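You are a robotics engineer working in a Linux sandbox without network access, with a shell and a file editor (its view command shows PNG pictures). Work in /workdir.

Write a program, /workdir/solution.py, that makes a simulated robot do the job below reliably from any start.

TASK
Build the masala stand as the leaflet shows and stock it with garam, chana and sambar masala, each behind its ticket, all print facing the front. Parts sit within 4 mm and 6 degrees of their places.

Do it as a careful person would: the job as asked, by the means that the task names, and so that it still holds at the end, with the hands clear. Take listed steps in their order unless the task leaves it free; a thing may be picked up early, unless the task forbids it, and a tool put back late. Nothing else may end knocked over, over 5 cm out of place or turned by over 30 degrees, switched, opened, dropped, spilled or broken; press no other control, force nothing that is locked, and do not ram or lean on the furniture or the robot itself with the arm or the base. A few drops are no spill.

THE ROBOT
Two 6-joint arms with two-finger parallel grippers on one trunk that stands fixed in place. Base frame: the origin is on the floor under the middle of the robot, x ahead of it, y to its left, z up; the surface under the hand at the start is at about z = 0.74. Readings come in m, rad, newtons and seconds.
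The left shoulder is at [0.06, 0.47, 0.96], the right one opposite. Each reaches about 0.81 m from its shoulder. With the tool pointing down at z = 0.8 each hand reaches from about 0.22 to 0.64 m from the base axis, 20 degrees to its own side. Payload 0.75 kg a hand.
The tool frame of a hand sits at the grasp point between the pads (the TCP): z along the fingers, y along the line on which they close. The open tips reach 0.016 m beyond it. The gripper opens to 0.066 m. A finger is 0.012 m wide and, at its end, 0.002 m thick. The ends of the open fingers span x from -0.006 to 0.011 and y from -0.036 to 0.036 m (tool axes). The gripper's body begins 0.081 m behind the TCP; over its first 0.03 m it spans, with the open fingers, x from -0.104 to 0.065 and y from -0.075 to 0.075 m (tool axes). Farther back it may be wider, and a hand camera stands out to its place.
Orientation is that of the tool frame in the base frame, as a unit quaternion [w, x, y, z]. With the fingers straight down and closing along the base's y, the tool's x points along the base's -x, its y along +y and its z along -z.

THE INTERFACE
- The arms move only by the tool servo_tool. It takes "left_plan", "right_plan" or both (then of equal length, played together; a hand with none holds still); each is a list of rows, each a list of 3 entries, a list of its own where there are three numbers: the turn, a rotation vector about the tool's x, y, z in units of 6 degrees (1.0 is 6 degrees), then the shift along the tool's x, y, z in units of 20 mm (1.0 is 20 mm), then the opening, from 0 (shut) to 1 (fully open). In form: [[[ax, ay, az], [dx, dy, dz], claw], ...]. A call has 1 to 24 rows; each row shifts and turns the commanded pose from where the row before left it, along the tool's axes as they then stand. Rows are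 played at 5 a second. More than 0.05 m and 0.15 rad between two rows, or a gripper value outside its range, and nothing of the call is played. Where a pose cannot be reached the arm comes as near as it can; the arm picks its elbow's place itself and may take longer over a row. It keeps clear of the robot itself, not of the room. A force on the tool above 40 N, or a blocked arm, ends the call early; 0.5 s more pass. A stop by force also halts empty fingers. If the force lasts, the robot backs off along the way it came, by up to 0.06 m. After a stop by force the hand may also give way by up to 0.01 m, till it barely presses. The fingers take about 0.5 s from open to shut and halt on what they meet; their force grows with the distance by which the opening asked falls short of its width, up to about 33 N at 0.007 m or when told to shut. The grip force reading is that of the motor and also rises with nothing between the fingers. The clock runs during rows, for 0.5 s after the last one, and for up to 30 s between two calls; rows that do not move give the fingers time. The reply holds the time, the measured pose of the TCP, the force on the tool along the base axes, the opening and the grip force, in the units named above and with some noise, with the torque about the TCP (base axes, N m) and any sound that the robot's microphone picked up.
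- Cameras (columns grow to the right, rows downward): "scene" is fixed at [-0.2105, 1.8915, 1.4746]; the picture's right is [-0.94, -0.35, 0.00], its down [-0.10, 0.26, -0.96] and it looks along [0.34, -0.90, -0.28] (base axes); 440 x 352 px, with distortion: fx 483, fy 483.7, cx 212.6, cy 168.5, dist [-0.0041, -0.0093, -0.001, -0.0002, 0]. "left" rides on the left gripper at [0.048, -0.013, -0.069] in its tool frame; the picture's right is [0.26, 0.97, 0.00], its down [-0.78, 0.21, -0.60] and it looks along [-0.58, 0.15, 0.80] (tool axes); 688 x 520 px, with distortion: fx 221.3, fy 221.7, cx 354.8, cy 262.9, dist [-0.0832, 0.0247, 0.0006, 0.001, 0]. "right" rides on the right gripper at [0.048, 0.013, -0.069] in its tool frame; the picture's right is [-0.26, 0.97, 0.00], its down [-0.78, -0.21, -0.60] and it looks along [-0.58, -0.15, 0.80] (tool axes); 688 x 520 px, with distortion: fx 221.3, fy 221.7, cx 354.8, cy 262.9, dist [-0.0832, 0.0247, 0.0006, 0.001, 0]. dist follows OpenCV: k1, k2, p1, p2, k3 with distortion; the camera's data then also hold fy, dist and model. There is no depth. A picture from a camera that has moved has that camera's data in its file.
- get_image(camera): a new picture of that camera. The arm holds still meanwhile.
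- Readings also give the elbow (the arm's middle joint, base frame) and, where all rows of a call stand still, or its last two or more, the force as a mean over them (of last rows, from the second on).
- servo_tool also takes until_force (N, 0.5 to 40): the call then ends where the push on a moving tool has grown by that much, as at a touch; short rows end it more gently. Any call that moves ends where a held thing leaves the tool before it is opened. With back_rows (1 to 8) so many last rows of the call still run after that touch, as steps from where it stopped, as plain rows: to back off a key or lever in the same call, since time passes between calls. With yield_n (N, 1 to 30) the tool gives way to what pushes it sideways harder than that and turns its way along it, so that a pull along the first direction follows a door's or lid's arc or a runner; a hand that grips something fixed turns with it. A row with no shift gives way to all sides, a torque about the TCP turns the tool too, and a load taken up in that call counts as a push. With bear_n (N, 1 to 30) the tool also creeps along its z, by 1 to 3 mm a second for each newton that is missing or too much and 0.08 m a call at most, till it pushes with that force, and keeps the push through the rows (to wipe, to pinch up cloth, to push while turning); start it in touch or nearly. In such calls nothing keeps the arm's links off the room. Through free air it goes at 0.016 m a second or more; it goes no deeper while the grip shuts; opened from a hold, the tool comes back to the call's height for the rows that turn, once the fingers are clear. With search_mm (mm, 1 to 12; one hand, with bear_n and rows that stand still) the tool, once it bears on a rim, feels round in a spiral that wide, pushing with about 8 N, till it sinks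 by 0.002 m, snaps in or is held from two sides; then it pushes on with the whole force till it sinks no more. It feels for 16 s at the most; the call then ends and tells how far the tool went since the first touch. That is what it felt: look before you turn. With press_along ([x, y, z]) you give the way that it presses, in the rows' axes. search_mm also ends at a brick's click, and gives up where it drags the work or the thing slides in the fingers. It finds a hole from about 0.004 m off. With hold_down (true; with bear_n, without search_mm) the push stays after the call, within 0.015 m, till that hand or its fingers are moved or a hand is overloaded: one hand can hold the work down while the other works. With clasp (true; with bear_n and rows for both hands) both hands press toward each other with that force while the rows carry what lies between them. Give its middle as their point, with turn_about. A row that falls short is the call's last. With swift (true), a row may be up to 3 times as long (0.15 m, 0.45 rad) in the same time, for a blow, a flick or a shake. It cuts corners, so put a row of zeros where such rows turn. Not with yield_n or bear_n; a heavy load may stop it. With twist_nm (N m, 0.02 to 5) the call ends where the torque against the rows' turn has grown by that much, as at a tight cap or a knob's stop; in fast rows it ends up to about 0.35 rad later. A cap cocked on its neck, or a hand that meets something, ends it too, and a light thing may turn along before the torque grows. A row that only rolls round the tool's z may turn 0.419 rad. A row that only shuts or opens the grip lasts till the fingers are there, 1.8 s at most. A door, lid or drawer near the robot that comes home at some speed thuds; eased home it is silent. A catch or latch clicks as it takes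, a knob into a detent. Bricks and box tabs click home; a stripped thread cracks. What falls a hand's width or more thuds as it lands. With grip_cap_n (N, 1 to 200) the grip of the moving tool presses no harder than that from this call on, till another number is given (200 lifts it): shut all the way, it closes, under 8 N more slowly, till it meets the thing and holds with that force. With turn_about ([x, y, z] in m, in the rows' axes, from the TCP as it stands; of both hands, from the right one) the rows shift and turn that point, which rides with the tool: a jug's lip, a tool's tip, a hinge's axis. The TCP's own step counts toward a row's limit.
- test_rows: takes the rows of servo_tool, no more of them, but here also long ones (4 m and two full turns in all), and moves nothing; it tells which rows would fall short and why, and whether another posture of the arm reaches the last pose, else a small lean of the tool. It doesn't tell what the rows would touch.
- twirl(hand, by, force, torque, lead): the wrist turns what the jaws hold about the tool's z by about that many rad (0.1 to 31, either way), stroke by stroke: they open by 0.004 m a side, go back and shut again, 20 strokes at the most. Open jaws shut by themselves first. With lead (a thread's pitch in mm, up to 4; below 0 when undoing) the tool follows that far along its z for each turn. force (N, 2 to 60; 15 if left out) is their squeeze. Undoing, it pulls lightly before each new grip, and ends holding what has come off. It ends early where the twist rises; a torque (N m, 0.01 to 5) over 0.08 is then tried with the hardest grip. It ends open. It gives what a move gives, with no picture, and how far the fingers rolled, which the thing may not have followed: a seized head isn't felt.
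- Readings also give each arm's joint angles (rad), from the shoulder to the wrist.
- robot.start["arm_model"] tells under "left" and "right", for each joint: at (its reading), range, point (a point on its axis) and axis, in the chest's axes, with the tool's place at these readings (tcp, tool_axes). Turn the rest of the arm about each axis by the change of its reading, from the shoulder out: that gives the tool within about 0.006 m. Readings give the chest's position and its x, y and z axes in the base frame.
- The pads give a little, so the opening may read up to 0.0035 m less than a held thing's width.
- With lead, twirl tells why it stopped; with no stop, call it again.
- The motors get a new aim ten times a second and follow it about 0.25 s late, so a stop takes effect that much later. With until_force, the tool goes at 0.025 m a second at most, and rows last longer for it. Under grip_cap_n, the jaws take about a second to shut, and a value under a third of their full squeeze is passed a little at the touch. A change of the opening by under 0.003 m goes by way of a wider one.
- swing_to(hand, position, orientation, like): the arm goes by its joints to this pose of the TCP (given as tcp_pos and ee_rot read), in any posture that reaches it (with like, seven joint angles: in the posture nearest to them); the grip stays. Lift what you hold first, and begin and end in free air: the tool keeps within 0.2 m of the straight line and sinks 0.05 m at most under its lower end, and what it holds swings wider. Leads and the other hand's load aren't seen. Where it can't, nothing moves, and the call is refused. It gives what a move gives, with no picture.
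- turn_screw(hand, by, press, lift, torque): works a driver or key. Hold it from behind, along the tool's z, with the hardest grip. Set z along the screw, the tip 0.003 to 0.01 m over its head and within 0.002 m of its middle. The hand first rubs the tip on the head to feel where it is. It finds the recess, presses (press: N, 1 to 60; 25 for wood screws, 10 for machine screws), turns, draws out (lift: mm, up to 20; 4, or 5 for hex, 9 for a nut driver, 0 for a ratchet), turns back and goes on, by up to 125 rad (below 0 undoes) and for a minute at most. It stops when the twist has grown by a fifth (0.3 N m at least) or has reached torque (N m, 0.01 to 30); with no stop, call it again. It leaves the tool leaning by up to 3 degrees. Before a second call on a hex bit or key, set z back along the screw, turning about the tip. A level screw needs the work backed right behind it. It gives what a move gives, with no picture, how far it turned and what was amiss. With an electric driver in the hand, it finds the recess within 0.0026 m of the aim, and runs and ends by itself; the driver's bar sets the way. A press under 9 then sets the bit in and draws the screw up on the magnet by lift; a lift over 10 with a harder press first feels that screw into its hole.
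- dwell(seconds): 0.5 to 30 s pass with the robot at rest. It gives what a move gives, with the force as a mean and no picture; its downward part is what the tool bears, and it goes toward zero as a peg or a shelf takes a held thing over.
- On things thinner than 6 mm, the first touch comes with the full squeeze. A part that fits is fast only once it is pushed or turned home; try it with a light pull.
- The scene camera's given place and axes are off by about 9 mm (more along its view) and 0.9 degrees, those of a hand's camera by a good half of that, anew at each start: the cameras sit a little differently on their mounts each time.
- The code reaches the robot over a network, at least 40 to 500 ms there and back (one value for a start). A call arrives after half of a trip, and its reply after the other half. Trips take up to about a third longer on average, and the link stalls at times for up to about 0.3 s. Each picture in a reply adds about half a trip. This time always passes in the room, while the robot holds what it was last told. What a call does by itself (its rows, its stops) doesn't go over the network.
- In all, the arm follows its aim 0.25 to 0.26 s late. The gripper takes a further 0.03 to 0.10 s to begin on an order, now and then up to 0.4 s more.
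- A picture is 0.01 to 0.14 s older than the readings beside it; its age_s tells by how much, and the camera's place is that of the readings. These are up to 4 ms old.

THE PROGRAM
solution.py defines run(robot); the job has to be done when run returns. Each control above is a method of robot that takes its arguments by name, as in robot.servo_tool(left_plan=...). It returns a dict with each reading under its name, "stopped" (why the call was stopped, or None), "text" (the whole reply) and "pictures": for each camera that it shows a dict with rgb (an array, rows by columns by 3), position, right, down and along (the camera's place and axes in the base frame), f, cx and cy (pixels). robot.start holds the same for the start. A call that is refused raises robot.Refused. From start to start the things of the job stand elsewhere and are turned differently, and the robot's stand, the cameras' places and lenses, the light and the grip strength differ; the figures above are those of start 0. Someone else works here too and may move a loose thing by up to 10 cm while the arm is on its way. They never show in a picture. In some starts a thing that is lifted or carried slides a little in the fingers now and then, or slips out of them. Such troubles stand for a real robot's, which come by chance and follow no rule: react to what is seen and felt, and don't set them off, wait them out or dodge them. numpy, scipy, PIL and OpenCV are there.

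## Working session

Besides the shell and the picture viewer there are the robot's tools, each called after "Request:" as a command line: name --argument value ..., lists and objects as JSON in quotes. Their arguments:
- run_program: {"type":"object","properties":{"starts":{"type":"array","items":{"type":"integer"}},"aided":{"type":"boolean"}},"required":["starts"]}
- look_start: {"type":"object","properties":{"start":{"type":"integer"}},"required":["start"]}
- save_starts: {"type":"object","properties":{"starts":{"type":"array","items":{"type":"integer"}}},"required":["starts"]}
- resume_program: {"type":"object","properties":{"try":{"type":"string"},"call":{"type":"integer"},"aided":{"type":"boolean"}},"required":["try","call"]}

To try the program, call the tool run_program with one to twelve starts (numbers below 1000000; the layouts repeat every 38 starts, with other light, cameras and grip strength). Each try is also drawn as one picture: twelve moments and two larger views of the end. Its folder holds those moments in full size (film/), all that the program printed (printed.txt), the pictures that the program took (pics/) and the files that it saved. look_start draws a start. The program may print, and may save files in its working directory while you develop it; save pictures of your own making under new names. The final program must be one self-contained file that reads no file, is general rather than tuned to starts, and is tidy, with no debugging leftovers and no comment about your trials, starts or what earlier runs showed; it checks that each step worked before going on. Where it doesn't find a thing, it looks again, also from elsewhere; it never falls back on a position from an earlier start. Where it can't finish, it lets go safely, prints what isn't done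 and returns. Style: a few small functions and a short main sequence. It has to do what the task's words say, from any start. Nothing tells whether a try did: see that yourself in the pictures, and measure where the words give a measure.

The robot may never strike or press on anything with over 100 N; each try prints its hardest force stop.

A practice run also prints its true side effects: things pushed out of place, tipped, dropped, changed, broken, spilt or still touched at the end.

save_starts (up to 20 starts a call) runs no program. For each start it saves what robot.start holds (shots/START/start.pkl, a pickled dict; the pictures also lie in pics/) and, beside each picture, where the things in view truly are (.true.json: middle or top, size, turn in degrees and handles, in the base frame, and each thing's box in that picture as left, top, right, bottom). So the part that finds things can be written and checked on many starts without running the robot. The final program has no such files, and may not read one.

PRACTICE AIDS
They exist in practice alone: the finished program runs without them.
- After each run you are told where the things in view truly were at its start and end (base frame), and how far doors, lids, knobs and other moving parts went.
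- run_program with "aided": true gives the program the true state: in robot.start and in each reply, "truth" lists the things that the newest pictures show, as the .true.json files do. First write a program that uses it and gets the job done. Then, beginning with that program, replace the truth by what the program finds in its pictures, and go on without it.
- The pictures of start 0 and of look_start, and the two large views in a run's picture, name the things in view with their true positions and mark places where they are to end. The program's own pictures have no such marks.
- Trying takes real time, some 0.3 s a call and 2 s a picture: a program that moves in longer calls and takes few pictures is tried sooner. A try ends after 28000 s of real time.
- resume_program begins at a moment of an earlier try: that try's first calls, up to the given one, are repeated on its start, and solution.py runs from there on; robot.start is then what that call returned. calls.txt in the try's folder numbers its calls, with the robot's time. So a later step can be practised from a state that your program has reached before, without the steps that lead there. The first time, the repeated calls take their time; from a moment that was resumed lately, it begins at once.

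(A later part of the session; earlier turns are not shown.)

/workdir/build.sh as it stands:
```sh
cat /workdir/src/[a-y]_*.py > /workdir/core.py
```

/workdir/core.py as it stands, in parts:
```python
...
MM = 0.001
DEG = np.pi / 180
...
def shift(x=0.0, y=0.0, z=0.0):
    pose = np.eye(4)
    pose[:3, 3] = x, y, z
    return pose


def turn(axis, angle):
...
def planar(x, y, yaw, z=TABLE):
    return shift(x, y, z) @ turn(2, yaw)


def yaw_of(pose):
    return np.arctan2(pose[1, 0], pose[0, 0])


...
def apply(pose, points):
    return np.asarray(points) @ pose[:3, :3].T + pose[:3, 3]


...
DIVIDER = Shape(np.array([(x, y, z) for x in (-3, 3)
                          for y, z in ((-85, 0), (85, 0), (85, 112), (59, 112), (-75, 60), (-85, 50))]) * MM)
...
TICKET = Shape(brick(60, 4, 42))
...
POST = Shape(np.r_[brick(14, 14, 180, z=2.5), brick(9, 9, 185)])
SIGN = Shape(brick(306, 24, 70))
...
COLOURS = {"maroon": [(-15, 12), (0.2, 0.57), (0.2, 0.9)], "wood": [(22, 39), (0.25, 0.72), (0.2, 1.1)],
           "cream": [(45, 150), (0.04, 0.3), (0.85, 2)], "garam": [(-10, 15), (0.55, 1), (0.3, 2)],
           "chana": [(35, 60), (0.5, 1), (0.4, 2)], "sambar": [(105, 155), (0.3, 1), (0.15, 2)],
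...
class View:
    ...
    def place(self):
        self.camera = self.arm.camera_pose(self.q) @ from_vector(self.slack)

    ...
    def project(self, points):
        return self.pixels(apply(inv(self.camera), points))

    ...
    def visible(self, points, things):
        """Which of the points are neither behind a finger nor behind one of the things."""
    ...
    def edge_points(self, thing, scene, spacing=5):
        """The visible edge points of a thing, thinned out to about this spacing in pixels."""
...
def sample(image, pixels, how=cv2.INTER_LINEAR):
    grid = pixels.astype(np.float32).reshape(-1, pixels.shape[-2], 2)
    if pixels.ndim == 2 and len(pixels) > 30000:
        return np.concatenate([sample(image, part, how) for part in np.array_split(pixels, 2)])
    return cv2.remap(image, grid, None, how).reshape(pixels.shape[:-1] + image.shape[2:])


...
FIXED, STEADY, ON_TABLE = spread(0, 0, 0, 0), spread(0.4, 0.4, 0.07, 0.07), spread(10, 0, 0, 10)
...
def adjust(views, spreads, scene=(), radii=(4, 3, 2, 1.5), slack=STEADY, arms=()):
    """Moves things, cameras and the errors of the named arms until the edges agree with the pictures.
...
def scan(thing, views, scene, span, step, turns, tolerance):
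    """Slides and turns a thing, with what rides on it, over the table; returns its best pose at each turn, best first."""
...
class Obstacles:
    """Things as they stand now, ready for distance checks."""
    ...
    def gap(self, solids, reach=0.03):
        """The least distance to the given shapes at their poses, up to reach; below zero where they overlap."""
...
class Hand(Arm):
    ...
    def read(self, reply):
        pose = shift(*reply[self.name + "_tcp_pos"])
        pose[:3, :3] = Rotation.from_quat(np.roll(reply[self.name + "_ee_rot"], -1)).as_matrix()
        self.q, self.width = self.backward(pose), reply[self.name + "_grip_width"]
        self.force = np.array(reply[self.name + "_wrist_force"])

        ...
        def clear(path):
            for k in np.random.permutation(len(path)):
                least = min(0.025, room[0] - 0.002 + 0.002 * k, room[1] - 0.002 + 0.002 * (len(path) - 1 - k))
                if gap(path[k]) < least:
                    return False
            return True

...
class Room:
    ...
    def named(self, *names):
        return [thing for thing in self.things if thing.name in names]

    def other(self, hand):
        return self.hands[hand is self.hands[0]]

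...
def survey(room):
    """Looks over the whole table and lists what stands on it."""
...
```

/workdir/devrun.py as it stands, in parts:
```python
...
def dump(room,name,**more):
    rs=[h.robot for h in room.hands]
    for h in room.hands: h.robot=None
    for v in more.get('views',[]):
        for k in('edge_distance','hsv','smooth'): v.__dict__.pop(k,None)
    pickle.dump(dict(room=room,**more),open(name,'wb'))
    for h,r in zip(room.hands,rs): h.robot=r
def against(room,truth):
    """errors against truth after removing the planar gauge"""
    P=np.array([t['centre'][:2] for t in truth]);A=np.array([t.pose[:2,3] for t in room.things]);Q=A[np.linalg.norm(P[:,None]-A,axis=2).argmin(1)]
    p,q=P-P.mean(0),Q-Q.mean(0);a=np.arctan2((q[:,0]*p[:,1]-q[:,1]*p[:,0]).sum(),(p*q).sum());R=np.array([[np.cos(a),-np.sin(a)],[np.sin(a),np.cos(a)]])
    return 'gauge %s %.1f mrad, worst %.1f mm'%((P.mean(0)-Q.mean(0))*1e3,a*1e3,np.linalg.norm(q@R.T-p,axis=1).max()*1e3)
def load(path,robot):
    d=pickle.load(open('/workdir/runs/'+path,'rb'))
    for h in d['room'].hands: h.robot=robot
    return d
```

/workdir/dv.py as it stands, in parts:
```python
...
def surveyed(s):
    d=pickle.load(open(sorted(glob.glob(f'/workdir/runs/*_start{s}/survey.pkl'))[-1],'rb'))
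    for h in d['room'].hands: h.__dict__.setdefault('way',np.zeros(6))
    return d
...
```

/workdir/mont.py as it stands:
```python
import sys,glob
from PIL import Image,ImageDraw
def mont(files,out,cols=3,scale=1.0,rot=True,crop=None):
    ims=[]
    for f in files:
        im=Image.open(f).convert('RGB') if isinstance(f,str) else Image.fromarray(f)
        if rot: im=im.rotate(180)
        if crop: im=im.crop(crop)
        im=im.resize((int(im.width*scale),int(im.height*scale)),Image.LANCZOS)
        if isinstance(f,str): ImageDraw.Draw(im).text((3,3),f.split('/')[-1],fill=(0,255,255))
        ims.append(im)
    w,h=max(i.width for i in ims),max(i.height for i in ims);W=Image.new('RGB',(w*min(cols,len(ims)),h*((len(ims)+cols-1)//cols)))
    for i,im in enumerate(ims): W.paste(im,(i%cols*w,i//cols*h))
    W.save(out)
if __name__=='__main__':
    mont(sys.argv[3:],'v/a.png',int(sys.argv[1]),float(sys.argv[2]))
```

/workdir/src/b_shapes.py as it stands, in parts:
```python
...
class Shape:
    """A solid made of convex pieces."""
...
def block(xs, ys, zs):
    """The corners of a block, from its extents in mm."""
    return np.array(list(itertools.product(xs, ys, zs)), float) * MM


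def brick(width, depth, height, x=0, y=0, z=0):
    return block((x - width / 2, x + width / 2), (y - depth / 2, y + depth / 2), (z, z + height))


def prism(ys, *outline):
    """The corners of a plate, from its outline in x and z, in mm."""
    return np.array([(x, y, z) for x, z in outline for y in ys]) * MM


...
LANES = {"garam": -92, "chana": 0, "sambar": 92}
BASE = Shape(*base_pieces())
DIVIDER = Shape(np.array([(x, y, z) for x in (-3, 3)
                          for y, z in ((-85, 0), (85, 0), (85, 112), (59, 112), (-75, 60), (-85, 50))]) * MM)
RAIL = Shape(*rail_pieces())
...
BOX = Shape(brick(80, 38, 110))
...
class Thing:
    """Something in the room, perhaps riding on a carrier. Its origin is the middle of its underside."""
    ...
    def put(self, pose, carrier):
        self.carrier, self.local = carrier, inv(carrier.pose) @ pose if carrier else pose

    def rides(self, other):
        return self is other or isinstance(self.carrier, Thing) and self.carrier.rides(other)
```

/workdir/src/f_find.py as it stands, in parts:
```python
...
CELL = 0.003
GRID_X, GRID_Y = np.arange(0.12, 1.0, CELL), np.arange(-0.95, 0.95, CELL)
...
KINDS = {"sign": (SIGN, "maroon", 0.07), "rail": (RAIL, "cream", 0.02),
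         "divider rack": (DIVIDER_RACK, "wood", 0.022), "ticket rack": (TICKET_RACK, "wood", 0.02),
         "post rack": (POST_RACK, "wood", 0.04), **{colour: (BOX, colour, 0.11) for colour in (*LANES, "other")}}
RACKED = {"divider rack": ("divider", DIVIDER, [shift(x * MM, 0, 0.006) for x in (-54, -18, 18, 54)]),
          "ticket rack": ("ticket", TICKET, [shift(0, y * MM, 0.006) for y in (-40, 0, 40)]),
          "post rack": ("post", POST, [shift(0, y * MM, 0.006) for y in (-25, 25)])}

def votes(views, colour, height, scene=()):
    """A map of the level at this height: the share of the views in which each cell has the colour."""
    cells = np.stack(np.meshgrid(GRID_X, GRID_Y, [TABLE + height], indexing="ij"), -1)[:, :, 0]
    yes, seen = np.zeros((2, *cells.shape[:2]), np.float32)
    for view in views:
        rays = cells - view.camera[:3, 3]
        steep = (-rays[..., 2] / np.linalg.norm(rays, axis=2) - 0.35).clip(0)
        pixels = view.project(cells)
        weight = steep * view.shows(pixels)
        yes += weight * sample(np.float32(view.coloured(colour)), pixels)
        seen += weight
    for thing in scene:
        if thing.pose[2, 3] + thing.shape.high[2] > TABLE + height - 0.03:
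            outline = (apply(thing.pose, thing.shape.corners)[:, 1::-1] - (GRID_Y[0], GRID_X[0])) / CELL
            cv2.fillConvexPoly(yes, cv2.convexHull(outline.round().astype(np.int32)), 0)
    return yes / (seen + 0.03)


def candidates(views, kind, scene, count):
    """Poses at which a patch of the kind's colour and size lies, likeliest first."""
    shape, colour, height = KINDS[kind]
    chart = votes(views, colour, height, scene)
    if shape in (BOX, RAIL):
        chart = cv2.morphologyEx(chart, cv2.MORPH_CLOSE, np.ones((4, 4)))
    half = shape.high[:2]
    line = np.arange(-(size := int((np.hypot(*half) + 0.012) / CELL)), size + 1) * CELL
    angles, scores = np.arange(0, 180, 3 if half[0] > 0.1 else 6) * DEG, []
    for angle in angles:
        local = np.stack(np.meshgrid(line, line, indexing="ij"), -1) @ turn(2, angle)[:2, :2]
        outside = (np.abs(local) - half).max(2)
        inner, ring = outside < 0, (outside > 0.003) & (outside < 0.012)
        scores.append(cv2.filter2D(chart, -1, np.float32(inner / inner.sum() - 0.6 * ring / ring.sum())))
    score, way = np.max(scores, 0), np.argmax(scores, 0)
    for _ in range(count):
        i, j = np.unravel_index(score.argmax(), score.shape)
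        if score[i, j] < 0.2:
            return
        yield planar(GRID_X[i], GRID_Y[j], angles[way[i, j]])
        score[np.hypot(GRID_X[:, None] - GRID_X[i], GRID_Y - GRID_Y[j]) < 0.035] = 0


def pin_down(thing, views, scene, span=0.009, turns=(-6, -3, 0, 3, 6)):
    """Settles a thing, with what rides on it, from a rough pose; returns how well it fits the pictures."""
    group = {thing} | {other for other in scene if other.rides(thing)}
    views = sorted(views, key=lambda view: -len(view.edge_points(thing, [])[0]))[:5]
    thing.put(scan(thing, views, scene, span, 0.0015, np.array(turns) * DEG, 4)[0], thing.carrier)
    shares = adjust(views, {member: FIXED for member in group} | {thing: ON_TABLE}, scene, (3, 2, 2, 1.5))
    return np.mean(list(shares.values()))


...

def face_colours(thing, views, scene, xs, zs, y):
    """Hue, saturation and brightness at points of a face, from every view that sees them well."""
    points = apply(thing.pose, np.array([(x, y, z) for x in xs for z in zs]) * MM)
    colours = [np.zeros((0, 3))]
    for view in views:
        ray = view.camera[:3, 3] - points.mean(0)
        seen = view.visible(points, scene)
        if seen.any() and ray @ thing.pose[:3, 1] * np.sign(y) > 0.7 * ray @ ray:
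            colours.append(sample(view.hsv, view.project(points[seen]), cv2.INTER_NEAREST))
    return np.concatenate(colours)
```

```bash
cd /workdir
python - <<'E'
import re
p='src/b_shapes.py';s=open(p).read()
s=s.replace('''DIVIDER = Shape(np.array([(x, y, z) for x in (-3, 3)
                          for y, z in ((-85, 0), (85, 0), (85, 112), (59, 112), (-75, 60), (-85, 50))]) * MM)''',
'''DIVIDER = Shape(prism((-3, 3), (-85, 0), (85, 0), (85, 112), (59, 112), (-75, 60), (-85, 50)))''')
open(p,'w').write(s)
p='src/f_find.py';s=open(p).read()
s=s.replace('[shift(x * MM, 0, 0.006) for x in (-54, -18, 18, 54)]','[planar(x * MM, 0, 90 * DEG, 0.006) for x in (-54, -18, 18, 54)]')
s=s.replace('''    chart = votes(views, colour, height, scene)
    if shape in (BOX, RAIL):
        chart = cv2.morphologyEx(chart, cv2.MORPH_CLOSE, np.ones((4, 4)))
''','''    chart = cv2.morphologyEx(votes(views, colour, height, scene), cv2.MORPH_CLOSE, np.ones((7, 7) if kind in RACKED else (5, 5)))
''')
a=s.index('def pin_down');b=s.index('def face_colours')
s=s[:a]+'''def pin_down(thing, views, scene, span, turns):
    """Settles a thing, with what rides on it, from a rough pose; returns how well it fits the pictures."""
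    group = {thing} | {other for other in scene if other.rides(thing)}
    views = sorted(views, key=lambda view: -len(view.edge_points(thing, [])[0]))[:5]
    thing.put(scan(thing, views, scene, span, 0.0015, np.array(turns) * DEG, 4)[0], thing.carrier)
    shares = adjust(views, {member: FIXED for member in group} | {thing: ON_TABLE}, scene, (3, 2, 2, 1.5))
    return np.mean(list(shares.values()))


def discover(views, kind, scene, wanted):
    """Adds to the scene up to so many things of a kind that the views show; returns the poses that stayed doubtful."""
    halves = (0, 180) if kind == "divider rack" else (0,)
    doubts = []
    for pose in candidates(views, kind, scene, wanted + 3):
        group = [Thing(kind, KINDS[kind][0], pose)]
        if kind in RACKED:
            name, shape, seats = RACKED[kind]
            group += [Thing(name, shape, seat, group[0]) for seat in seats]
        for span, sweep in ((0.012, 6), (0.033, 33)):
            group[0].local = pose
            share = pin_down(group[0], views, scene + group, span, [a + b for a in halves for b in range(-sweep, sweep + 1, 3)])
            if share > 0.65:
                break
        print(kind, span, round(share, 2), end="; ")
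        if share < 0.55 or scene and Obstacles(scene).gap([(group[0].shape, group[0].pose)]) < -0.002:
            doubts.append(pose)
            continue
        scene += group
        wanted -= 1
        if not wanted:
            return []
    return doubts


'''+s[b:]
open(p,'w').write(s)
E
sh build.sh; cat > redo.py <<'E'
from dv import *
import sys,os,devrun
os.makedirs('rooms',exist_ok=True)
for s in map(int,sys.argv[1:]):
    d=surveyed(s);room,views=d['room'],d['views'];t=time.time()
    b=room.things[0];room.things=[Thing('base',BASE,b.pose)];print(s,end=': ')
    for kind, count in {"sign": 1, **dict.fromkeys(RACKED, 1), "rail": 1, "other": 2, **dict.fromkeys(LANES, 3)}.items():
        discover(views, kind, room.things, count)
    adjust(views, {thing: FIXED if thing.carrier else ON_TABLE for thing in room.things}, radii=(3, 2, 1.5), arms=room.hands)
    print('\n  ==',len(room.things),devrun.against(room,d['truth']),round(time.time()-t),flush=True)
    pickle.dump([(t.name,t.local,room.things.index(t.carrier) if t.carrier else None) for t in room.things],open(f'rooms/{s}.pkl','wb'))
E
(OMP_NUM_THREADS=1 python redo.py 5 7 13 15 21 25 > /tmp/a.txt &  OMP_NUM_THREADS=1 python redo.py 26 27 30 31 32 36 > /tmp/b.txt; wait); cat /tmp/a.txt /tmp/b.txt | sed 's/ 0.012//g'
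```

```text
5: sign 0.83; divider rack 0.9; ticket rack 0.8; post rack 0.89; rail 0.9; other 0.8; other 0.78; garam 0.85; garam 0.033 0.7; garam 0.8; chana 0.88; chana 0.89; chana 0.88; sambar 0.86; sambar 0.87; sambar 0.89; 
  == 26 gauge [ 2.7 -0.3] -6.6 mrad, worst 1.8 mm 12
7: sign 0.89; divider rack 0.82; ticket rack 0.79; post rack 0.85; rail 0.86; other 0.72; other 0.68; garam 0.84; garam 0.75; garam 0.033 0.78; chana 0.84; chana 0.76; chana 0.033 0.31; chana 0.8; sambar 0.75; sambar 0.82; sambar 0.81; 
  == 26 gauge [-4.6  3.7] -26.8 mrad, worst 128.6 mm 12
13: sign 0.95; divider rack 0.91; ticket rack 0.79; post rack 0.89; rail 0.83; other 0.81; other 0.67; garam 0.79; garam 0.79; garam 0.033 0.51; garam 0.79; chana 0.88; chana 0.92; chana 0.83; sambar 0.73; sambar 0.82; sambar 0.73; 
  == 26 gauge [-1.1 -0.1] -4.6 mrad, worst 0.7 mm 12
15: sign 0.93; divider rack 0.83; ticket rack 0.78; post rack 0.88; rail 0.82; other 0.76; other 0.7; garam 0.77; garam 0.74; garam 0.83; chana 0.83; chana 0.67; chana 0.82; sambar 0.72; sambar 0.8; sambar 0.78; 
  == 26 gauge [-7.6 -5.7] -12.0 mrad, worst 0.5 mm 12
21: sign 0.96; divider rack 0.88; ticket rack 0.72; post rack 0.85; rail 0.74; other 0.78; other 0.83; garam 0.79; garam 0.85; garam 0.033 0.8; chana 0.8; chana 0.74; chana 0.81; sambar 0.77; sambar 0.77; sambar 0.74; 
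  == 26 gauge [-10.4  -0.9] 26.9 mrad, worst 95.2 mm 12
25: sign 0.81; divider rack 0.87; ticket rack 0.81; post rack 0.86; rail 0.78; other 0.033 0.64; other 0.75; garam 0.79; garam 0.77; garam 0.79; chana 0.91; chana 0.033 0.29; chana 0.81; chana 0.66; sambar 0.65; sambar 0.82; sambar 0.79; 
  == 26 gauge [-2.7 -5.4] -3.7 mrad, worst 1.1 mm 12
26: sign 0.91; divider rack 0.92; ticket rack 0.86; post rack 0.89; rail 0.95; other 0.8; other 0.033 0.31; other 0.65; garam 0.87; garam 0.91; garam 0.033 0.86; chana 0.84; chana 0.84; chana 0.033 0.84; sambar 0.78; sambar 0.77; sambar 0.76; 
  == 26 gauge [-8.3  6.2] 8.1 mrad, worst 116.2 mm 12
27: sign 0.95; divider rack 0.91; ticket rack 0.81; post rack 0.89; rail 0.97; other 0.8; other 0.72; garam 0.75; garam 0.82; garam 0.033 0.76; chana 0.82; chana 0.77; chana 0.79; sambar 0.73; sambar 0.79; sambar 0.85; 
  == 26 gauge [-3.1  2. ] -19.4 mrad, worst 91.3 mm 12
30: sign 0.86; divider rack 0.88; ticket rack 0.83; post rack 0.84; rail 0.93; other 0.71; other 0.74; garam 0.77; garam 0.78; garam 0.72; chana 0.81; chana 0.85; chana 0.8; sambar 0.87; sambar 0.8; sambar 0.78; 
  == 26 gauge [-3.5  5. ] 19.3 mrad, worst 0.9 mm 11
31: sign 0.87; divider rack 0.91; ticket rack 0.83; post rack 0.89; rail 0.79; other 0.87; other 0.84; garam 0.79; garam 0.86; garam 0.86; chana 0.88; chana 0.8; chana 0.92; sambar 0.83; sambar 0.89; sambar 0.89; 
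  == 26 gauge [-3.4 -2. ] -7.2 mrad, worst 1.1 mm 11
32: sign 0.93; divider rack 0.94; ticket rack 0.84; post rack 0.89; rail 0.98; other 0.69; other 0.72; garam 0.85; garam 0.83; garam 0.82; chana 0.85; chana 0.8; chana 0.033 0.35; chana 0.92; sambar 0.75; sambar 0.84; sambar 0.033 0.85; 
  == 26 gauge [-3.3  6.5] 11.7 mrad, worst 90.6 mm 13
36: sign 0.86; divider rack 0.91; ticket rack 0.8; post rack 0.94; rail 0.86; other 0.74; other 0.77; garam 0.86; garam 0.76; garam 0.79; chana 0.89; chana 0.76; chana 0.81; sambar 0.8; sambar 0.68; sambar 0.7; 
  == 26 gauge [-7.3 -6.7] -11.7 mrad, worst 0.6 mm 12
```

```bash
cd /workdir && cat > t19.py <<'E'
from dv import *
def rect(t,views,scene,side,W,H,k):
    xs,zs=np.meshgrid((np.arange(W*k)/k-W/2)*-side,H-np.arange(H*k)/k)
    P=apply(t.pose,np.stack([xs,0*xs+t.shape.high[1]/MM*side,zs],-1)*MM);best=(0,np.zeros((int(H*k),int(W*k),3),np.uint8))
    for v in views:
        r=v.camera[:3,3]-P.mean((0,1));q=r@t.pose[:3,1]*side/np.linalg.norm(r)**2*v.visible(P[::7,::7].reshape(-1,3),scene).mean()
        if q>best[0]: best=q,sample(v.rgb,v.project(P))
    im=best[1].copy();cv2.putText(im,'%.1f'%best[0],(0,12),0,.45,(0,255,255));return im
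rows=[]
for s in (0,11,20):
    d=surveyed(s);room,views=d['room'],d['views'];T=room.things
    a=np.hstack([rect(t,views,T,sd,80,110,1) for t in room.named(*LANES) for sd in(-1,1)])
    b=np.hstack([rect(t,views,T,sd,306,70,1.2) for t in room.named('sign') for sd in(-1,1)]+[rect(t,views,T,sd,60,42,2)[:84] for t in room.named('ticket') for sd in(-1,1)])
    rows+=[a,b]
w=max(r.shape[1] for r in rows);cv2.imwrite('v/a.png',np.vstack([np.pad(r,((0,2),(0,w-r.shape[1]),(0,0))) for r in rows])[...,::-1])
E
python t19.py
```

```text
(no output)
```

View /workdir/v/a.png

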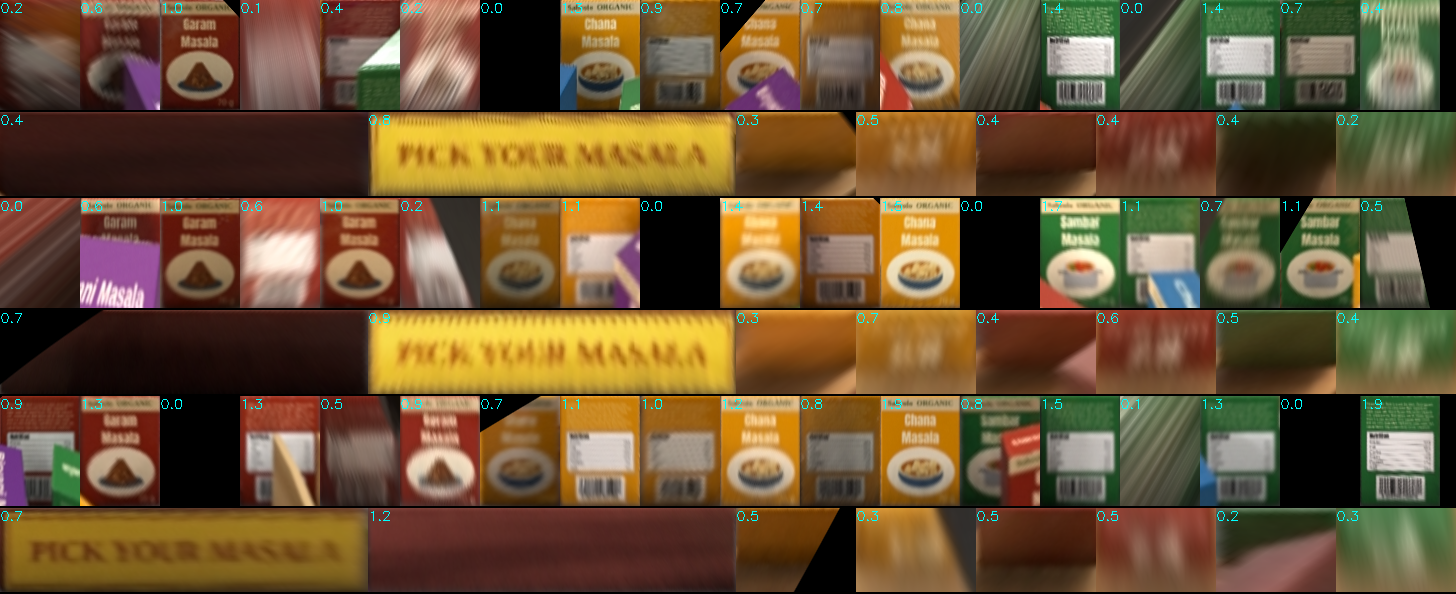

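```bash
cd /workdir && python - <<'E'
p='src/f_find.py';s=open(p).read()
a=s.index('def discover')
s=s[:a]+'''def grid(xs, ys, zs):
    return np.array(list(itertools.product(xs, ys, zs)), float) * MM


def tint(thing, views, scene, colour):
    """How much of the rim of a thing's top shows this colour."""
    points = apply(thing.pose, grid((-0.8, -0.4, 0, 0.4, 0.8), (-0.7, 0.7), (1,)) / MM * thing.shape.high)
    hits = [sample(np.float32(view.coloured(colour)), view.project(points))[view.visible(points, scene)] for view in views]
    return np.concatenate(hits + [[0]]).mean()


def discover(views, kind, scene, wanted, wide):
    """Adds to the scene up to so many things of a kind that the views show."""
    span, sweep = (0.033, 33) if wide else (0.012, 6)
    turns = [a + b for a in ((0, 180) if kind == "divider rack" else (0,)) for b in range(-sweep, sweep + 1, 3)]
    for pose in candidates(views, kind, scene, wanted + 2):
        group = [Thing(kind, KINDS[kind][0], pose)]
        if kind in RACKED:
            name, shape, seats = RACKED[kind]
            group += [Thing(name, shape, seat, group[0]) for seat in seats]
        share = pin_down(group[0], views, scene + group, span, turns)
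        coloured = tint(group[0], views, scene + group, KINDS[kind][1])
        print(kind, int(wide), round(share, 2), round(coloured, 2), end="; ")
        if share > 0.6 and coloured > 0.3 and Obstacles(scene).gap([(group[0].shape, group[0].pose)]) > -0.002:
            scene += group
            wanted -= 1
            if not wanted:
                return


def facing(thing, views, scene):
    """Above zero as far as the views show print on the thing's front, below as far as on its back."""
    marked, plain, least = PRINTS[thing.shape]
    total = 0
    for view, side in itertools.product(views, (1, -1)):
        pose = thing.pose @ turn(2, (1 - side) * np.pi / 2)
        ray = view.camera[:3, 3] - apply(pose, marked.mean(0))
        detail = -ray @ pose[:3, 1] / (ray @ ray)
        groups = [points[view.visible(points, scene)] for points in (apply(pose, marked), apply(pose, plain))]
        if detail > 0.5 and min(map(len, groups)) > 3:
            colours = [sample(view.rgb, view.project(points)).mean(0) / view.arm.white for points in groups]
            contrast = np.linalg.norm(colours[0] / colours[0].max() - colours[1] / colours[1].max())
            total += side * detail * np.clip(contrast / least - 1, -1, 1)
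            LOG.append((thing.name, side, detail, contrast))
    return total


LOG = []
'''
s=s.replace('''def votes(''','''def votes(''',1)
s=s.replace('''def grid(xs, ys, zs):
    return np.array(list(itertools.product(xs, ys, zs)), float) * MM


''','').replace('grid((-0.8','block((-0.8')
s=s.replace('''

def votes(''','''# Points that are printed on a thing's front, plain points to compare them with, and the contrast that tells print.
PRINTS = {BOX: (block(range(-30, 31, 6), [-19], (100, 103, 106)), block((-36, -32, 32, 36), [-19], (76, 82, 88)), 0.25),
          TICKET: (block(range(-12, 13, 3), [-2], (20, 24, 28)), block((-26, -23, 23, 26), [-2], (20, 25, 30)), 0.1),
          SIGN: (block(range(-120, 121, 20), [-12], (15, 55)), block(range(-120, 121, 20), [0], [70]), 0.25)}


def votes(''',1)
open(p,'w').write(s)
E
sh build.sh; cat > redo.py <<'E'
from dv import *
import sys,os,devrun,core
os.makedirs('rooms',exist_ok=True)
for s in map(int,sys.argv[1:]):
    d=surveyed(s);room,views=d['room'],d['views'];t=time.time()
    b=room.things[0];room.things=[Thing('base',BASE,b.pose)];print(s,end=': ')
    for wide in (False,True):
      for kind, count in {"sign": 1, **dict.fromkeys(RACKED, 1), "rail": 1, "other": 2, **dict.fromkeys(LANES, 3)}.items():
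        if count>len(room.named(kind)): discover(views, kind, room.things, count-len(room.named(kind)),wide)
    adjust(views, {thing: FIXED if thing.carrier else ON_TABLE for thing in room.things}, radii=(3, 2, 1.5), arms=room.hands)
    print('\n  ==',s,len(room.things),devrun.against(room,d['truth']),round(time.time()-t),flush=True)
    out=[]
    for t in room.named('sign','ticket',*LANES):
        tr=min(d['truth'],key=lambda u:np.linalg.norm(u['centre'][:2]-t.pose[:2,3]))
        if np.linalg.norm(tr['centre'][:2]-t.pose[:2,3])<.025:
            if np.cos(tr['yaw']*DEG-yaw_of(t.pose))<0: t.local=t.local@turn(2,np.pi)
            core.LOG.clear();f=facing(t,views,room.things);out.append((t.name,f,list(core.LOG)))
    pickle.dump(dict(things=[(t.name,t.local,room.things.index(t.carrier) if t.carrier else None) for t in room.things],hands=room.hands,slack=[v.slack for v in views],facing=out),open(f'rooms/{s}.pkl','wb'))
E
(OMP_NUM_THREADS=1 python redo.py $(seq 0 18) > /tmp/a.txt &  OMP_NUM_THREADS=1 python redo.py $(seq 19 37) > /tmp/b.txt; wait); grep -h == /tmp/a.txt /tmp/b.txt | awk '{printf "%s:%s,%s ", $2,$3,$(NF-2)}'; echo; python - <<'E'
import re,collections,numpy as np,pickle
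t=open('/tmp/a.txt').read()+open('/tmp/b.txt').read()
R=re.findall(r'([a-z ]+) ([01]) ([\d.]+) ([\d.]+);',t)
print([(k.strip(),w,a,b) for k,w,a,b in R if w=='1' or (float(a)>.5 and (float(a)<.65 or float(b)<.5))])
F=[f for s in range(38) for f in pickle.load(open(f'/workdir/rooms/{s}.pkl','rb'))['facing']] if __import__('sys').path.insert(0,'/workdir') is None else 0
for n in ('sign','ticket','garam','chana','sambar'):
    L=[l for f in F if f[0]==n for l in f[2]]
    print(n,len([f for f in F if f[0]==n]),'totals',np.sort([f[1] for f in F if f[0]==n])[:8].round(1),'front',np.percentile([l[3] for l in L if l[1]==1] or [0],[0,5,50]).round(2),'back',np.percentile([l[3] for l in L if l[1]==-1] or [0],[50,95,100]).round(2))
E
```

```text
0:26,0.9 1:26,0.8 2:26,0.7 3:26,0.6 4:26,0.6 5:26,1.8 6:26,0.9 7:26,0.8 8:26,1.5 9:26,0.8 10:26,1.4 11:26,0.7 12:26,1.0 13:26,0.7 14:26,1.5 19:26,1.1 20:26,1.1 21:26,0.8 22:26,0.9 23:26,1.0 24:26,0.9 25:26,1.1 26:26,1.1 27:26,0.7 28:26,0.7 29:26,0.9 30:26,0.9 31:25,70.1 32:26,0.7 33:26,0.8 34:26,0.9 35:26,1.1 36:26,0.6 37:26,1.0 
[('garam', '0', '0.86', '0.32'), ('sambar', '0', '0.86', '0.42'), ('garam', '1', '0.77', '0.52'), ('garam', '1', '0.74', '0.52'), ('garam', '0', '0.71', '0.47'), ('garam', '0', '0.77', '0.47'), ('garam', '0', '0.85', '0.47'), ('sambar', '0', '0.82', '0.46'), ('garam', '0', '0.78', '0.42'), ('other', '0', '0.64', '0.93'), ('sambar', '0', '0.79', '0.47'), ('garam', '1', '0.47', '0.58'), ('garam', '1', '0.87', '0.55'), ('garam', '0', '0.89', '0.41'), ('rail', '0', '0.79', '0.19'), ('rail', '0', '0.61', '0.19'), ('rail', '0', '0.56', '0.19'), ('garam', '0', '0.86', '0.38'), ('rail', '1', '0.78', '0.21'), ('rail', '1', '0.79', '0.2'), ('rail', '1', '0.68', '0.23'), ('garam', '0', '0.77', '0.44'), ('garam', '0', '0.76',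 '0.45'), ('rail', '0', '0.9', '0.45'), ('garam', '0', '0.87', '0.46'), ('chana', '1', '0.25', '0.03'), ('chana', '1', '0.42', '0.32'), ('chana', '1', '0.87', '0.7')]Traceback (most recent call last):
  File "<stdin>", line 5, in <module>
TypeError: list indices must be integers or slices, not str
```

```bash
cd /workdir && tail -c 300 /tmp/a.txt; sed -i 's/coloured > 0.3 and/coloured > 0.15 and/' src/f_find.py; sh build.sh; (OMP_NUM_THREADS=1 python redo.py 15 16 17 > /tmp/a.txt &  OMP_NUM_THREADS=1 python redo.py 18 31 > /tmp/b.txt; wait); grep -h == /tmp/a.txt /tmp/b.txt | awk '{printf "%s:%s,%s ", $2,$3,$(NF-2)}'; cat >> dv.py <<'E'

SH={'base':BASE,'divider':DIVIDER,'ticket':TICKET,'post':POST,**{k:v[0] for k,v in KINDS.items()}}
def things_of(s):
    T=[]
    for n,l,c in pickle.load(open(f'/workdir/rooms/{s}.pkl','rb'))['things']: T.append(Thing(n,SH[n],l,None if c is None else T[c]))
    return T
def redone(s):
    d=surveyed(s);r=pickle.load(open(f'/workdir/rooms/{s}.pkl','rb'));d['room'].things=things_of(s)
    for h,g in zip(d['room'].hands,r['hands']): h.errors=g.errors
    for v,k in zip(d['views'],r['slack']): v.slack=k;v.place()
    return d
E
cat > t20.py <<'E'
from dv import *
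F=[f for s in range(38) for f in pickle.load(open(f'/workdir/rooms/{s}.pkl','rb'))['facing']]
np.set_printoptions(precision=2)
for n in ('sign','ticket','garam','chana','sambar'):
    L=[l for f in F if f[0]==n for l in f[2]]
    print(n,len([f for f in F if f[0]==n]),'totals',np.sort([f[1] for f in F if f[0]==n])[:12].round(1),'front',np.percentile([l[3] for l in L if l[1]==1] or [0],[0,5,50]).round(2),'back',np.percentile([l[3] for l in L if l[1]==-1] or [0],[50,95,100]).round(2))
for s in (31,0,1,2,3,4,5,6,7,8):
    d=redone(s);t=d['room'].named('rail')[0];P=apply(t.pose,block(range(-120,121,10),(-7,7),[20]))
    C=np.concatenate([sample(v.hsv,v.project(P))[v.visible(P,d['room'].things)] for v in d['views']]);print(s,np.percentile(C,[10,50,90],axis=0).T.ravel())
E
python t20.py
```

```text
 0.92 0.96; other 0 0.75 0.95; other 0 0.82 0.93; garam 0 0.86 0.55; garam 0 0.82 0.62; garam 0 0.87 0.74; chana 0 0.88 0.99; chana 0 0.91 0.96; chana 0 0.88 0.81; sambar 0 0.87 0.9; sambar 0 0.84 0.75; sambar 0 0.39 0.75; sambar 0 0.83 0.81; 
  == 14 26 gauge [-1.9 -1.1] -1.1 mrad, worst 1.5 mm 13
15:26,0.5 16:26,0.7 17:26,1.0 18:26,1.0 31:26,1.1 sign 38 totals [-1.  -0.7 -0.5 -0.4 -0.3 -0.3  0.2  0.2  0.4  0.4  0.5  0.6] front [0.36 0.37 0.4 ] back [0.24 0.46 0.54]
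ticket 114 totals [-0.3 -0.3 -0.2 -0.1 -0.1 -0.  -0.   0.   0.   0.1  0.1  0.2] front [0.2  0.24 0.31] back [0.05 0.16 0.33]
garam 77 totals [0.  0.  0.3 0.3 0.5 0.6 0.7 0.7 0.9 0.9 0.9 0.9] front [0.17 0.39 0.71] back [0.06 0.2  0.37]
chana 69 totals [-0.3  0.1  0.5  0.6  0.7  0.7  0.7  0.8  0.8  1.1  1.1  1.2] front [0.05 0.25 0.59] back [0.06 0.16 0.25]
sambar 52 totals [-0.1  0.3  0.3  0.7  0.9  0.9  1.   1.1  1.1  1.3  1.3  1.3] front [0.17 0.32 0.59] back [0.07 0.22 0.35]
31 [136.15 185.69 214.9    0.04   0.05   0.11   1.09   1.2    1.28]
0 [56.58 63.05 86.7   0.08  0.13  0.15  1.    1.05  1.12]
1 [58.88 62.68 83.19  0.11  0.14  0.15  1.2   1.26  1.33]
2 [63.57 71.25 94.01  0.07  0.11  0.14  1.04  1.13  1.29]
3 [ 66.97  74.58 198.51   0.08   0.11   0.13   1.13   1.16   1.28]
4 [ 59.69 126.3  213.35   0.04   0.06   0.13   1.16   1.3    1.34]
5 [ 85.86 104.15 169.66   0.06   0.08   0.14   1.07   1.11   1.19]
6 [50.89 52.46 55.24  0.13  0.16  0.17  1.11  1.22  1.34]
7 [ 57.46  72.42 106.43   0.09   0.12   0.15   1.02   1.16   1.24]
8 [55.02 59.96 63.62  0.1   0.14  0.16  1.13  1.2   1.28]
```

```bash
cd /workdir && python - <<'E'
p='src/f_find.py';s=open(p).read()
a=s.index('# Points that are printed');b=s.index('def votes')
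s=s[:a]+'''# Points that are printed on a thing's front, plain points to compare them with, and the change of colour that tells print.
PRINTS = {BOX: (block(range(-30, 31, 6), [-19], (100, 103, 106)), block((-36, -32, 32, 36), [-19], (76, 82, 88)), (0, 0, 6)),
          TICKET: (block(range(-12, 13, 3), [-2], (20, 24, 28)), block((-26, -23, 23, 26), [-2], (20, 25, 30)), (0, 0, 12)),
          SIGN: (block(range(-120, 121, 20), [-12], (15, 55)), block(range(-120, 121, 20), [0], [70]), (0, 4, -4))}


'''+s[b:]
s=s.replace('marked, plain, least = PRINTS','marked, plain, change = PRINTS')
s=s.replace('contrast = np.linalg.norm(colours[0] / colours[0].max() - colours[1] / colours[1].max())','contrast = (colours[0] / colours[0].max() - colours[1] / colours[1].max()) @ change')
s=s.replace('np.clip(contrast / least - 1, -1, 1)','np.clip(contrast - 1, -1, 1)')
open(p,'w').write(s)
p='src/d_view.py';s=open(p).read()
s=s.replace('"cream": [(45, 150), (0.04, 0.3), (0.85, 2)]','"cream": [(45, 230), (0.02, 0.3), (0.9, 2)]')
open(p,'w').write(s)
E
sh build.sh; cat > t20.py <<'E'
from dv import *
import core,gc
F=[]
for s in range(38):
    d=redone(s);room,views=d['room'],d['views']
    for t in room.named('sign','ticket',*LANES):
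        tr=min(d['truth'],key=lambda u:np.linalg.norm(u['centre'][:2]-t.pose[:2,3]))
        if np.linalg.norm(tr['centre'][:2]-t.pose[:2,3])<.025:
            core.LOG.clear();F.append((t.name,facing(t,views,room.things),list(core.LOG)))
    del d,room,views;gc.collect()
np.set_printoptions(precision=2)
for n in ('sign','ticket','garam','chana','sambar'):
    L=[l for f in F if f[0]==n for l in f[2]];T=np.sort([f[1] for f in F if f[0]==n])
    print(n,len(T),'totals',T[:8].round(1),np.percentile(T,[25,50]),'front',np.percentile([l[3] for l in L if l[1]==1] or [0],[0,5,50]).round(2),'back',np.percentile([l[3] for l in L if l[1]==-1] or [0],[50,95,100]).round(2))
E
python t20.py
```

```text
sign 38 totals [0.7 1.2 1.3 1.7 1.8 1.9 1.9 2.2] [2.29 3.05] front [1.76 2.07 2.25] back [0.24 0.35 0.62]
ticket 114 totals [0.  0.  0.5 0.6 0.7 0.8 0.8 0.8] [1.53 2.08] front [1.76 2.3  3.17] back [-0.54  0.08  3.28]
garam 77 totals [0.  0.6 0.6 0.7 0.7 0.8 0.9 0.9] [2.   3.77] front [-1.18  1.27  2.7 ] back [-0.2   0.33  0.79]
chana 69 totals [-0.2  0.6  0.7  1.1  1.2  1.2  1.4  1.4] [1.95 3.75] front [-0.32  1.32  3.22] back [-0.26  0.36  0.9 ]
sambar 52 totals [-0.6 -0.1  0.4  0.6  0.7  0.9  0.9  0.9] [1.2  2.76] front [0.21 0.56 1.37] back [-0.21  0.16  0.57]
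```

```bash
cd /workdir && sed -i 's/(76, 82, 88)), (0, 0, 6))/(76, 82, 88)), (4, 0, 6))/' src/f_find.py && sh build.sh && cat > t21.py <<'E'
from dv import *
import gc
TT=Shape(brick(680,1250,1,z=-1));ims=[];res={}
for s in range(38):
    d=redone(s);room,views=d['room'],d['views'];t0=time.time()
    P=np.concatenate([apply(t.pose,t.shape.corners) for t in room.things]);lo,hi=P.min(0),P.max(0)
    t=Thing('table',TT,planar(lo[0]+.32,(lo[1]+hi[1])/2,0))
    t.local=scan(t,views[:14],room.things,.12,.004,np.array([-2,-1,0,1,2])*DEG,5)[0]
    sh=adjust(views[:14],{t:ON_TABLE},room.things,(6,4,3,2))[t]
    x,y=t.pose[:2,3];res[s]=t.pose
    print(s,'%.2f yaw %.1f front %d (%d) left %d (%d) right %d (%d) xmax %d'%(sh,yaw_of(t.pose)/DEG,x*1e3-340,lo[0]*1e3-x*1e3+340,y*1e3+625,y*1e3+625-hi[1]*1e3,y*1e3-625,lo[1]*1e3-y*1e3+625,hi[0]*1e3),round(time.time()-t0))
    im=chart(room.things,s,k=220,extra=[t]);c=votes(views,'paper',.01)[::-1,::-1]
    M=np.float32([[CELL*220,0,(.85-GRID_Y[-1])*220],[0,CELL*220,(.95-GRID_X[-1])*220]]);im=np.maximum(im,np.uint8(cv2.warpAffine(c,M,im.shape[1::-1])*90)[...,None])
    ims.append(im);del d,room,views;gc.collect()
pickle.dump(res,open('rooms/tables.pkl','wb'))
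mont(ims[:20],'v/a.png',4,1,False);mont(ims[20:],'v/b.png',4,1,False)
E
python t21.py
```

```text
0 0.72 yaw -0.0 front 246 (16) left 574 (107) right -675 (169) xmax 715 2
1 0.78 yaw 0.5 front 287 (-2) left 678 (169) right -571 (65) xmax 779 2
2 0.80 yaw 0.7 front 289 (8) left 779 (123) right -470 (63) xmax 799 2
3 0.75 yaw -0.3 front 240 (19) left 571 (103) right -678 (104) xmax 774 2
4 0.68 yaw 0.6 front 242 (27) left 681 (51) right -568 (112) xmax 688 2
5 0.80 yaw 0.4 front 284 (17) left 726 (72) right -523 (129) xmax 732 2
6 0.74 yaw -0.2 front 232 (14) left 575 (109) right -674 (106) xmax 683 2
7 0.79 yaw 0.9 front 241 (20) left 682 (163) right -567 (130) xmax 761 2
8 0.69 yaw 0.5 front 237 (20) left 678 (112) right -571 (98) xmax 794 2
9 0.75 yaw -0.1 front 238 (16) left 573 (114) right -676 (48) xmax 808 2
10 0.82 yaw -0.2 front 232 (27) left 622 (71) right -627 (109) xmax 686 2
11 0.83 yaw -0.5 front 287 (10) left 622 (91) right -627 (149) xmax 725 2
12 0.72 yaw -0.5 front 236 (30) left 768 (121) right -481 (140) xmax 692 2
13 0.76 yaw 0.3 front 239 (19) left 675 (72) right -574 (59) xmax 713 2
14 0.78 yaw 0.1 front 289 (21) left 725 (100) right -524 (141) xmax 797 2
15 0.73 yaw 0.7 front 244 (18) left 633 (111) right -616 (139) xmax 705 2
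16 0.77 yaw -0.3 front 235 (25) left 571 (90) right -678 (159) xmax 701 2
17 0.76 yaw 0.1 front 295 (10) left 628 (91) right -621 (95) xmax 795 2
18 0.79 yaw -0.2 front 245 (21) left 573 (125) right -676 (156) xmax 751 2
19 0.72 yaw 0.2 front 238 (19) left 726 (113) right -523 (80) xmax 700 2
20 0.82 yaw -0.2 front 287 (1) left 426 (64) right -823 (146) xmax 883 2
21 0.69 yaw 0.4 front 242 (19) left 627 (77) right -622 (146) xmax 653 2
22 0.70 yaw -0.2 front 234 (16) left 721 (110) right -528 (149) xmax 670 2
23 0.80 yaw -0.0 front 287 (24) left 771 (126) right -478 (201) xmax 726 2
24 0.76 yaw -0.1 front 242 (23) left 575 (120) right -674 (82) xmax 711 2
25 0.75 yaw 0.2 front 289 (5) left 582 (92) right -667 (154) xmax 793 2
26 0.71 yaw 0.5 front 238 (13) left 777 (71) right -472 (97) xmax 794 2
27 0.73 yaw 0.6 front 240 (16) left 728 (94) right -521 (135) xmax 726 2
28 0.82 yaw 0.1 front 285 (7) left 626 (73) right -623 (77) xmax 760 2
29 0.70 yaw -0.5 front 239 (23) left 671 (83) right -578 (164) xmax 694 2
30 0.75 yaw -1.1 front 242 (17) left 568 (146) right -681 (131) xmax 678 2
31 0.72 yaw 0.4 front 241 (36) left 579 (142) right -670 (140) xmax 811 2
32 0.76 yaw -0.1 front 239 (11) left 674 (96) right -575 (135) xmax 682 2
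33 0.77 yaw 0.1 front 235 (20) left 626 (115) right -623 (156) xmax 659 2
34 0.79 yaw 0.3 front 238 (19) left 678 (142) right -571 (149) xmax 722 2
35 0.74 yaw 0.8 front 238 (20) left 780 (81) right -469 (144) xmax 704 2
36 0.77 yaw 0.6 front 293 (0) left 534 (155) right -715 (120) xmax 764 2
37 0.73 yaw 0.2 front 235 (0) left 674 (85) right -575 (71) xmax 725 2
```

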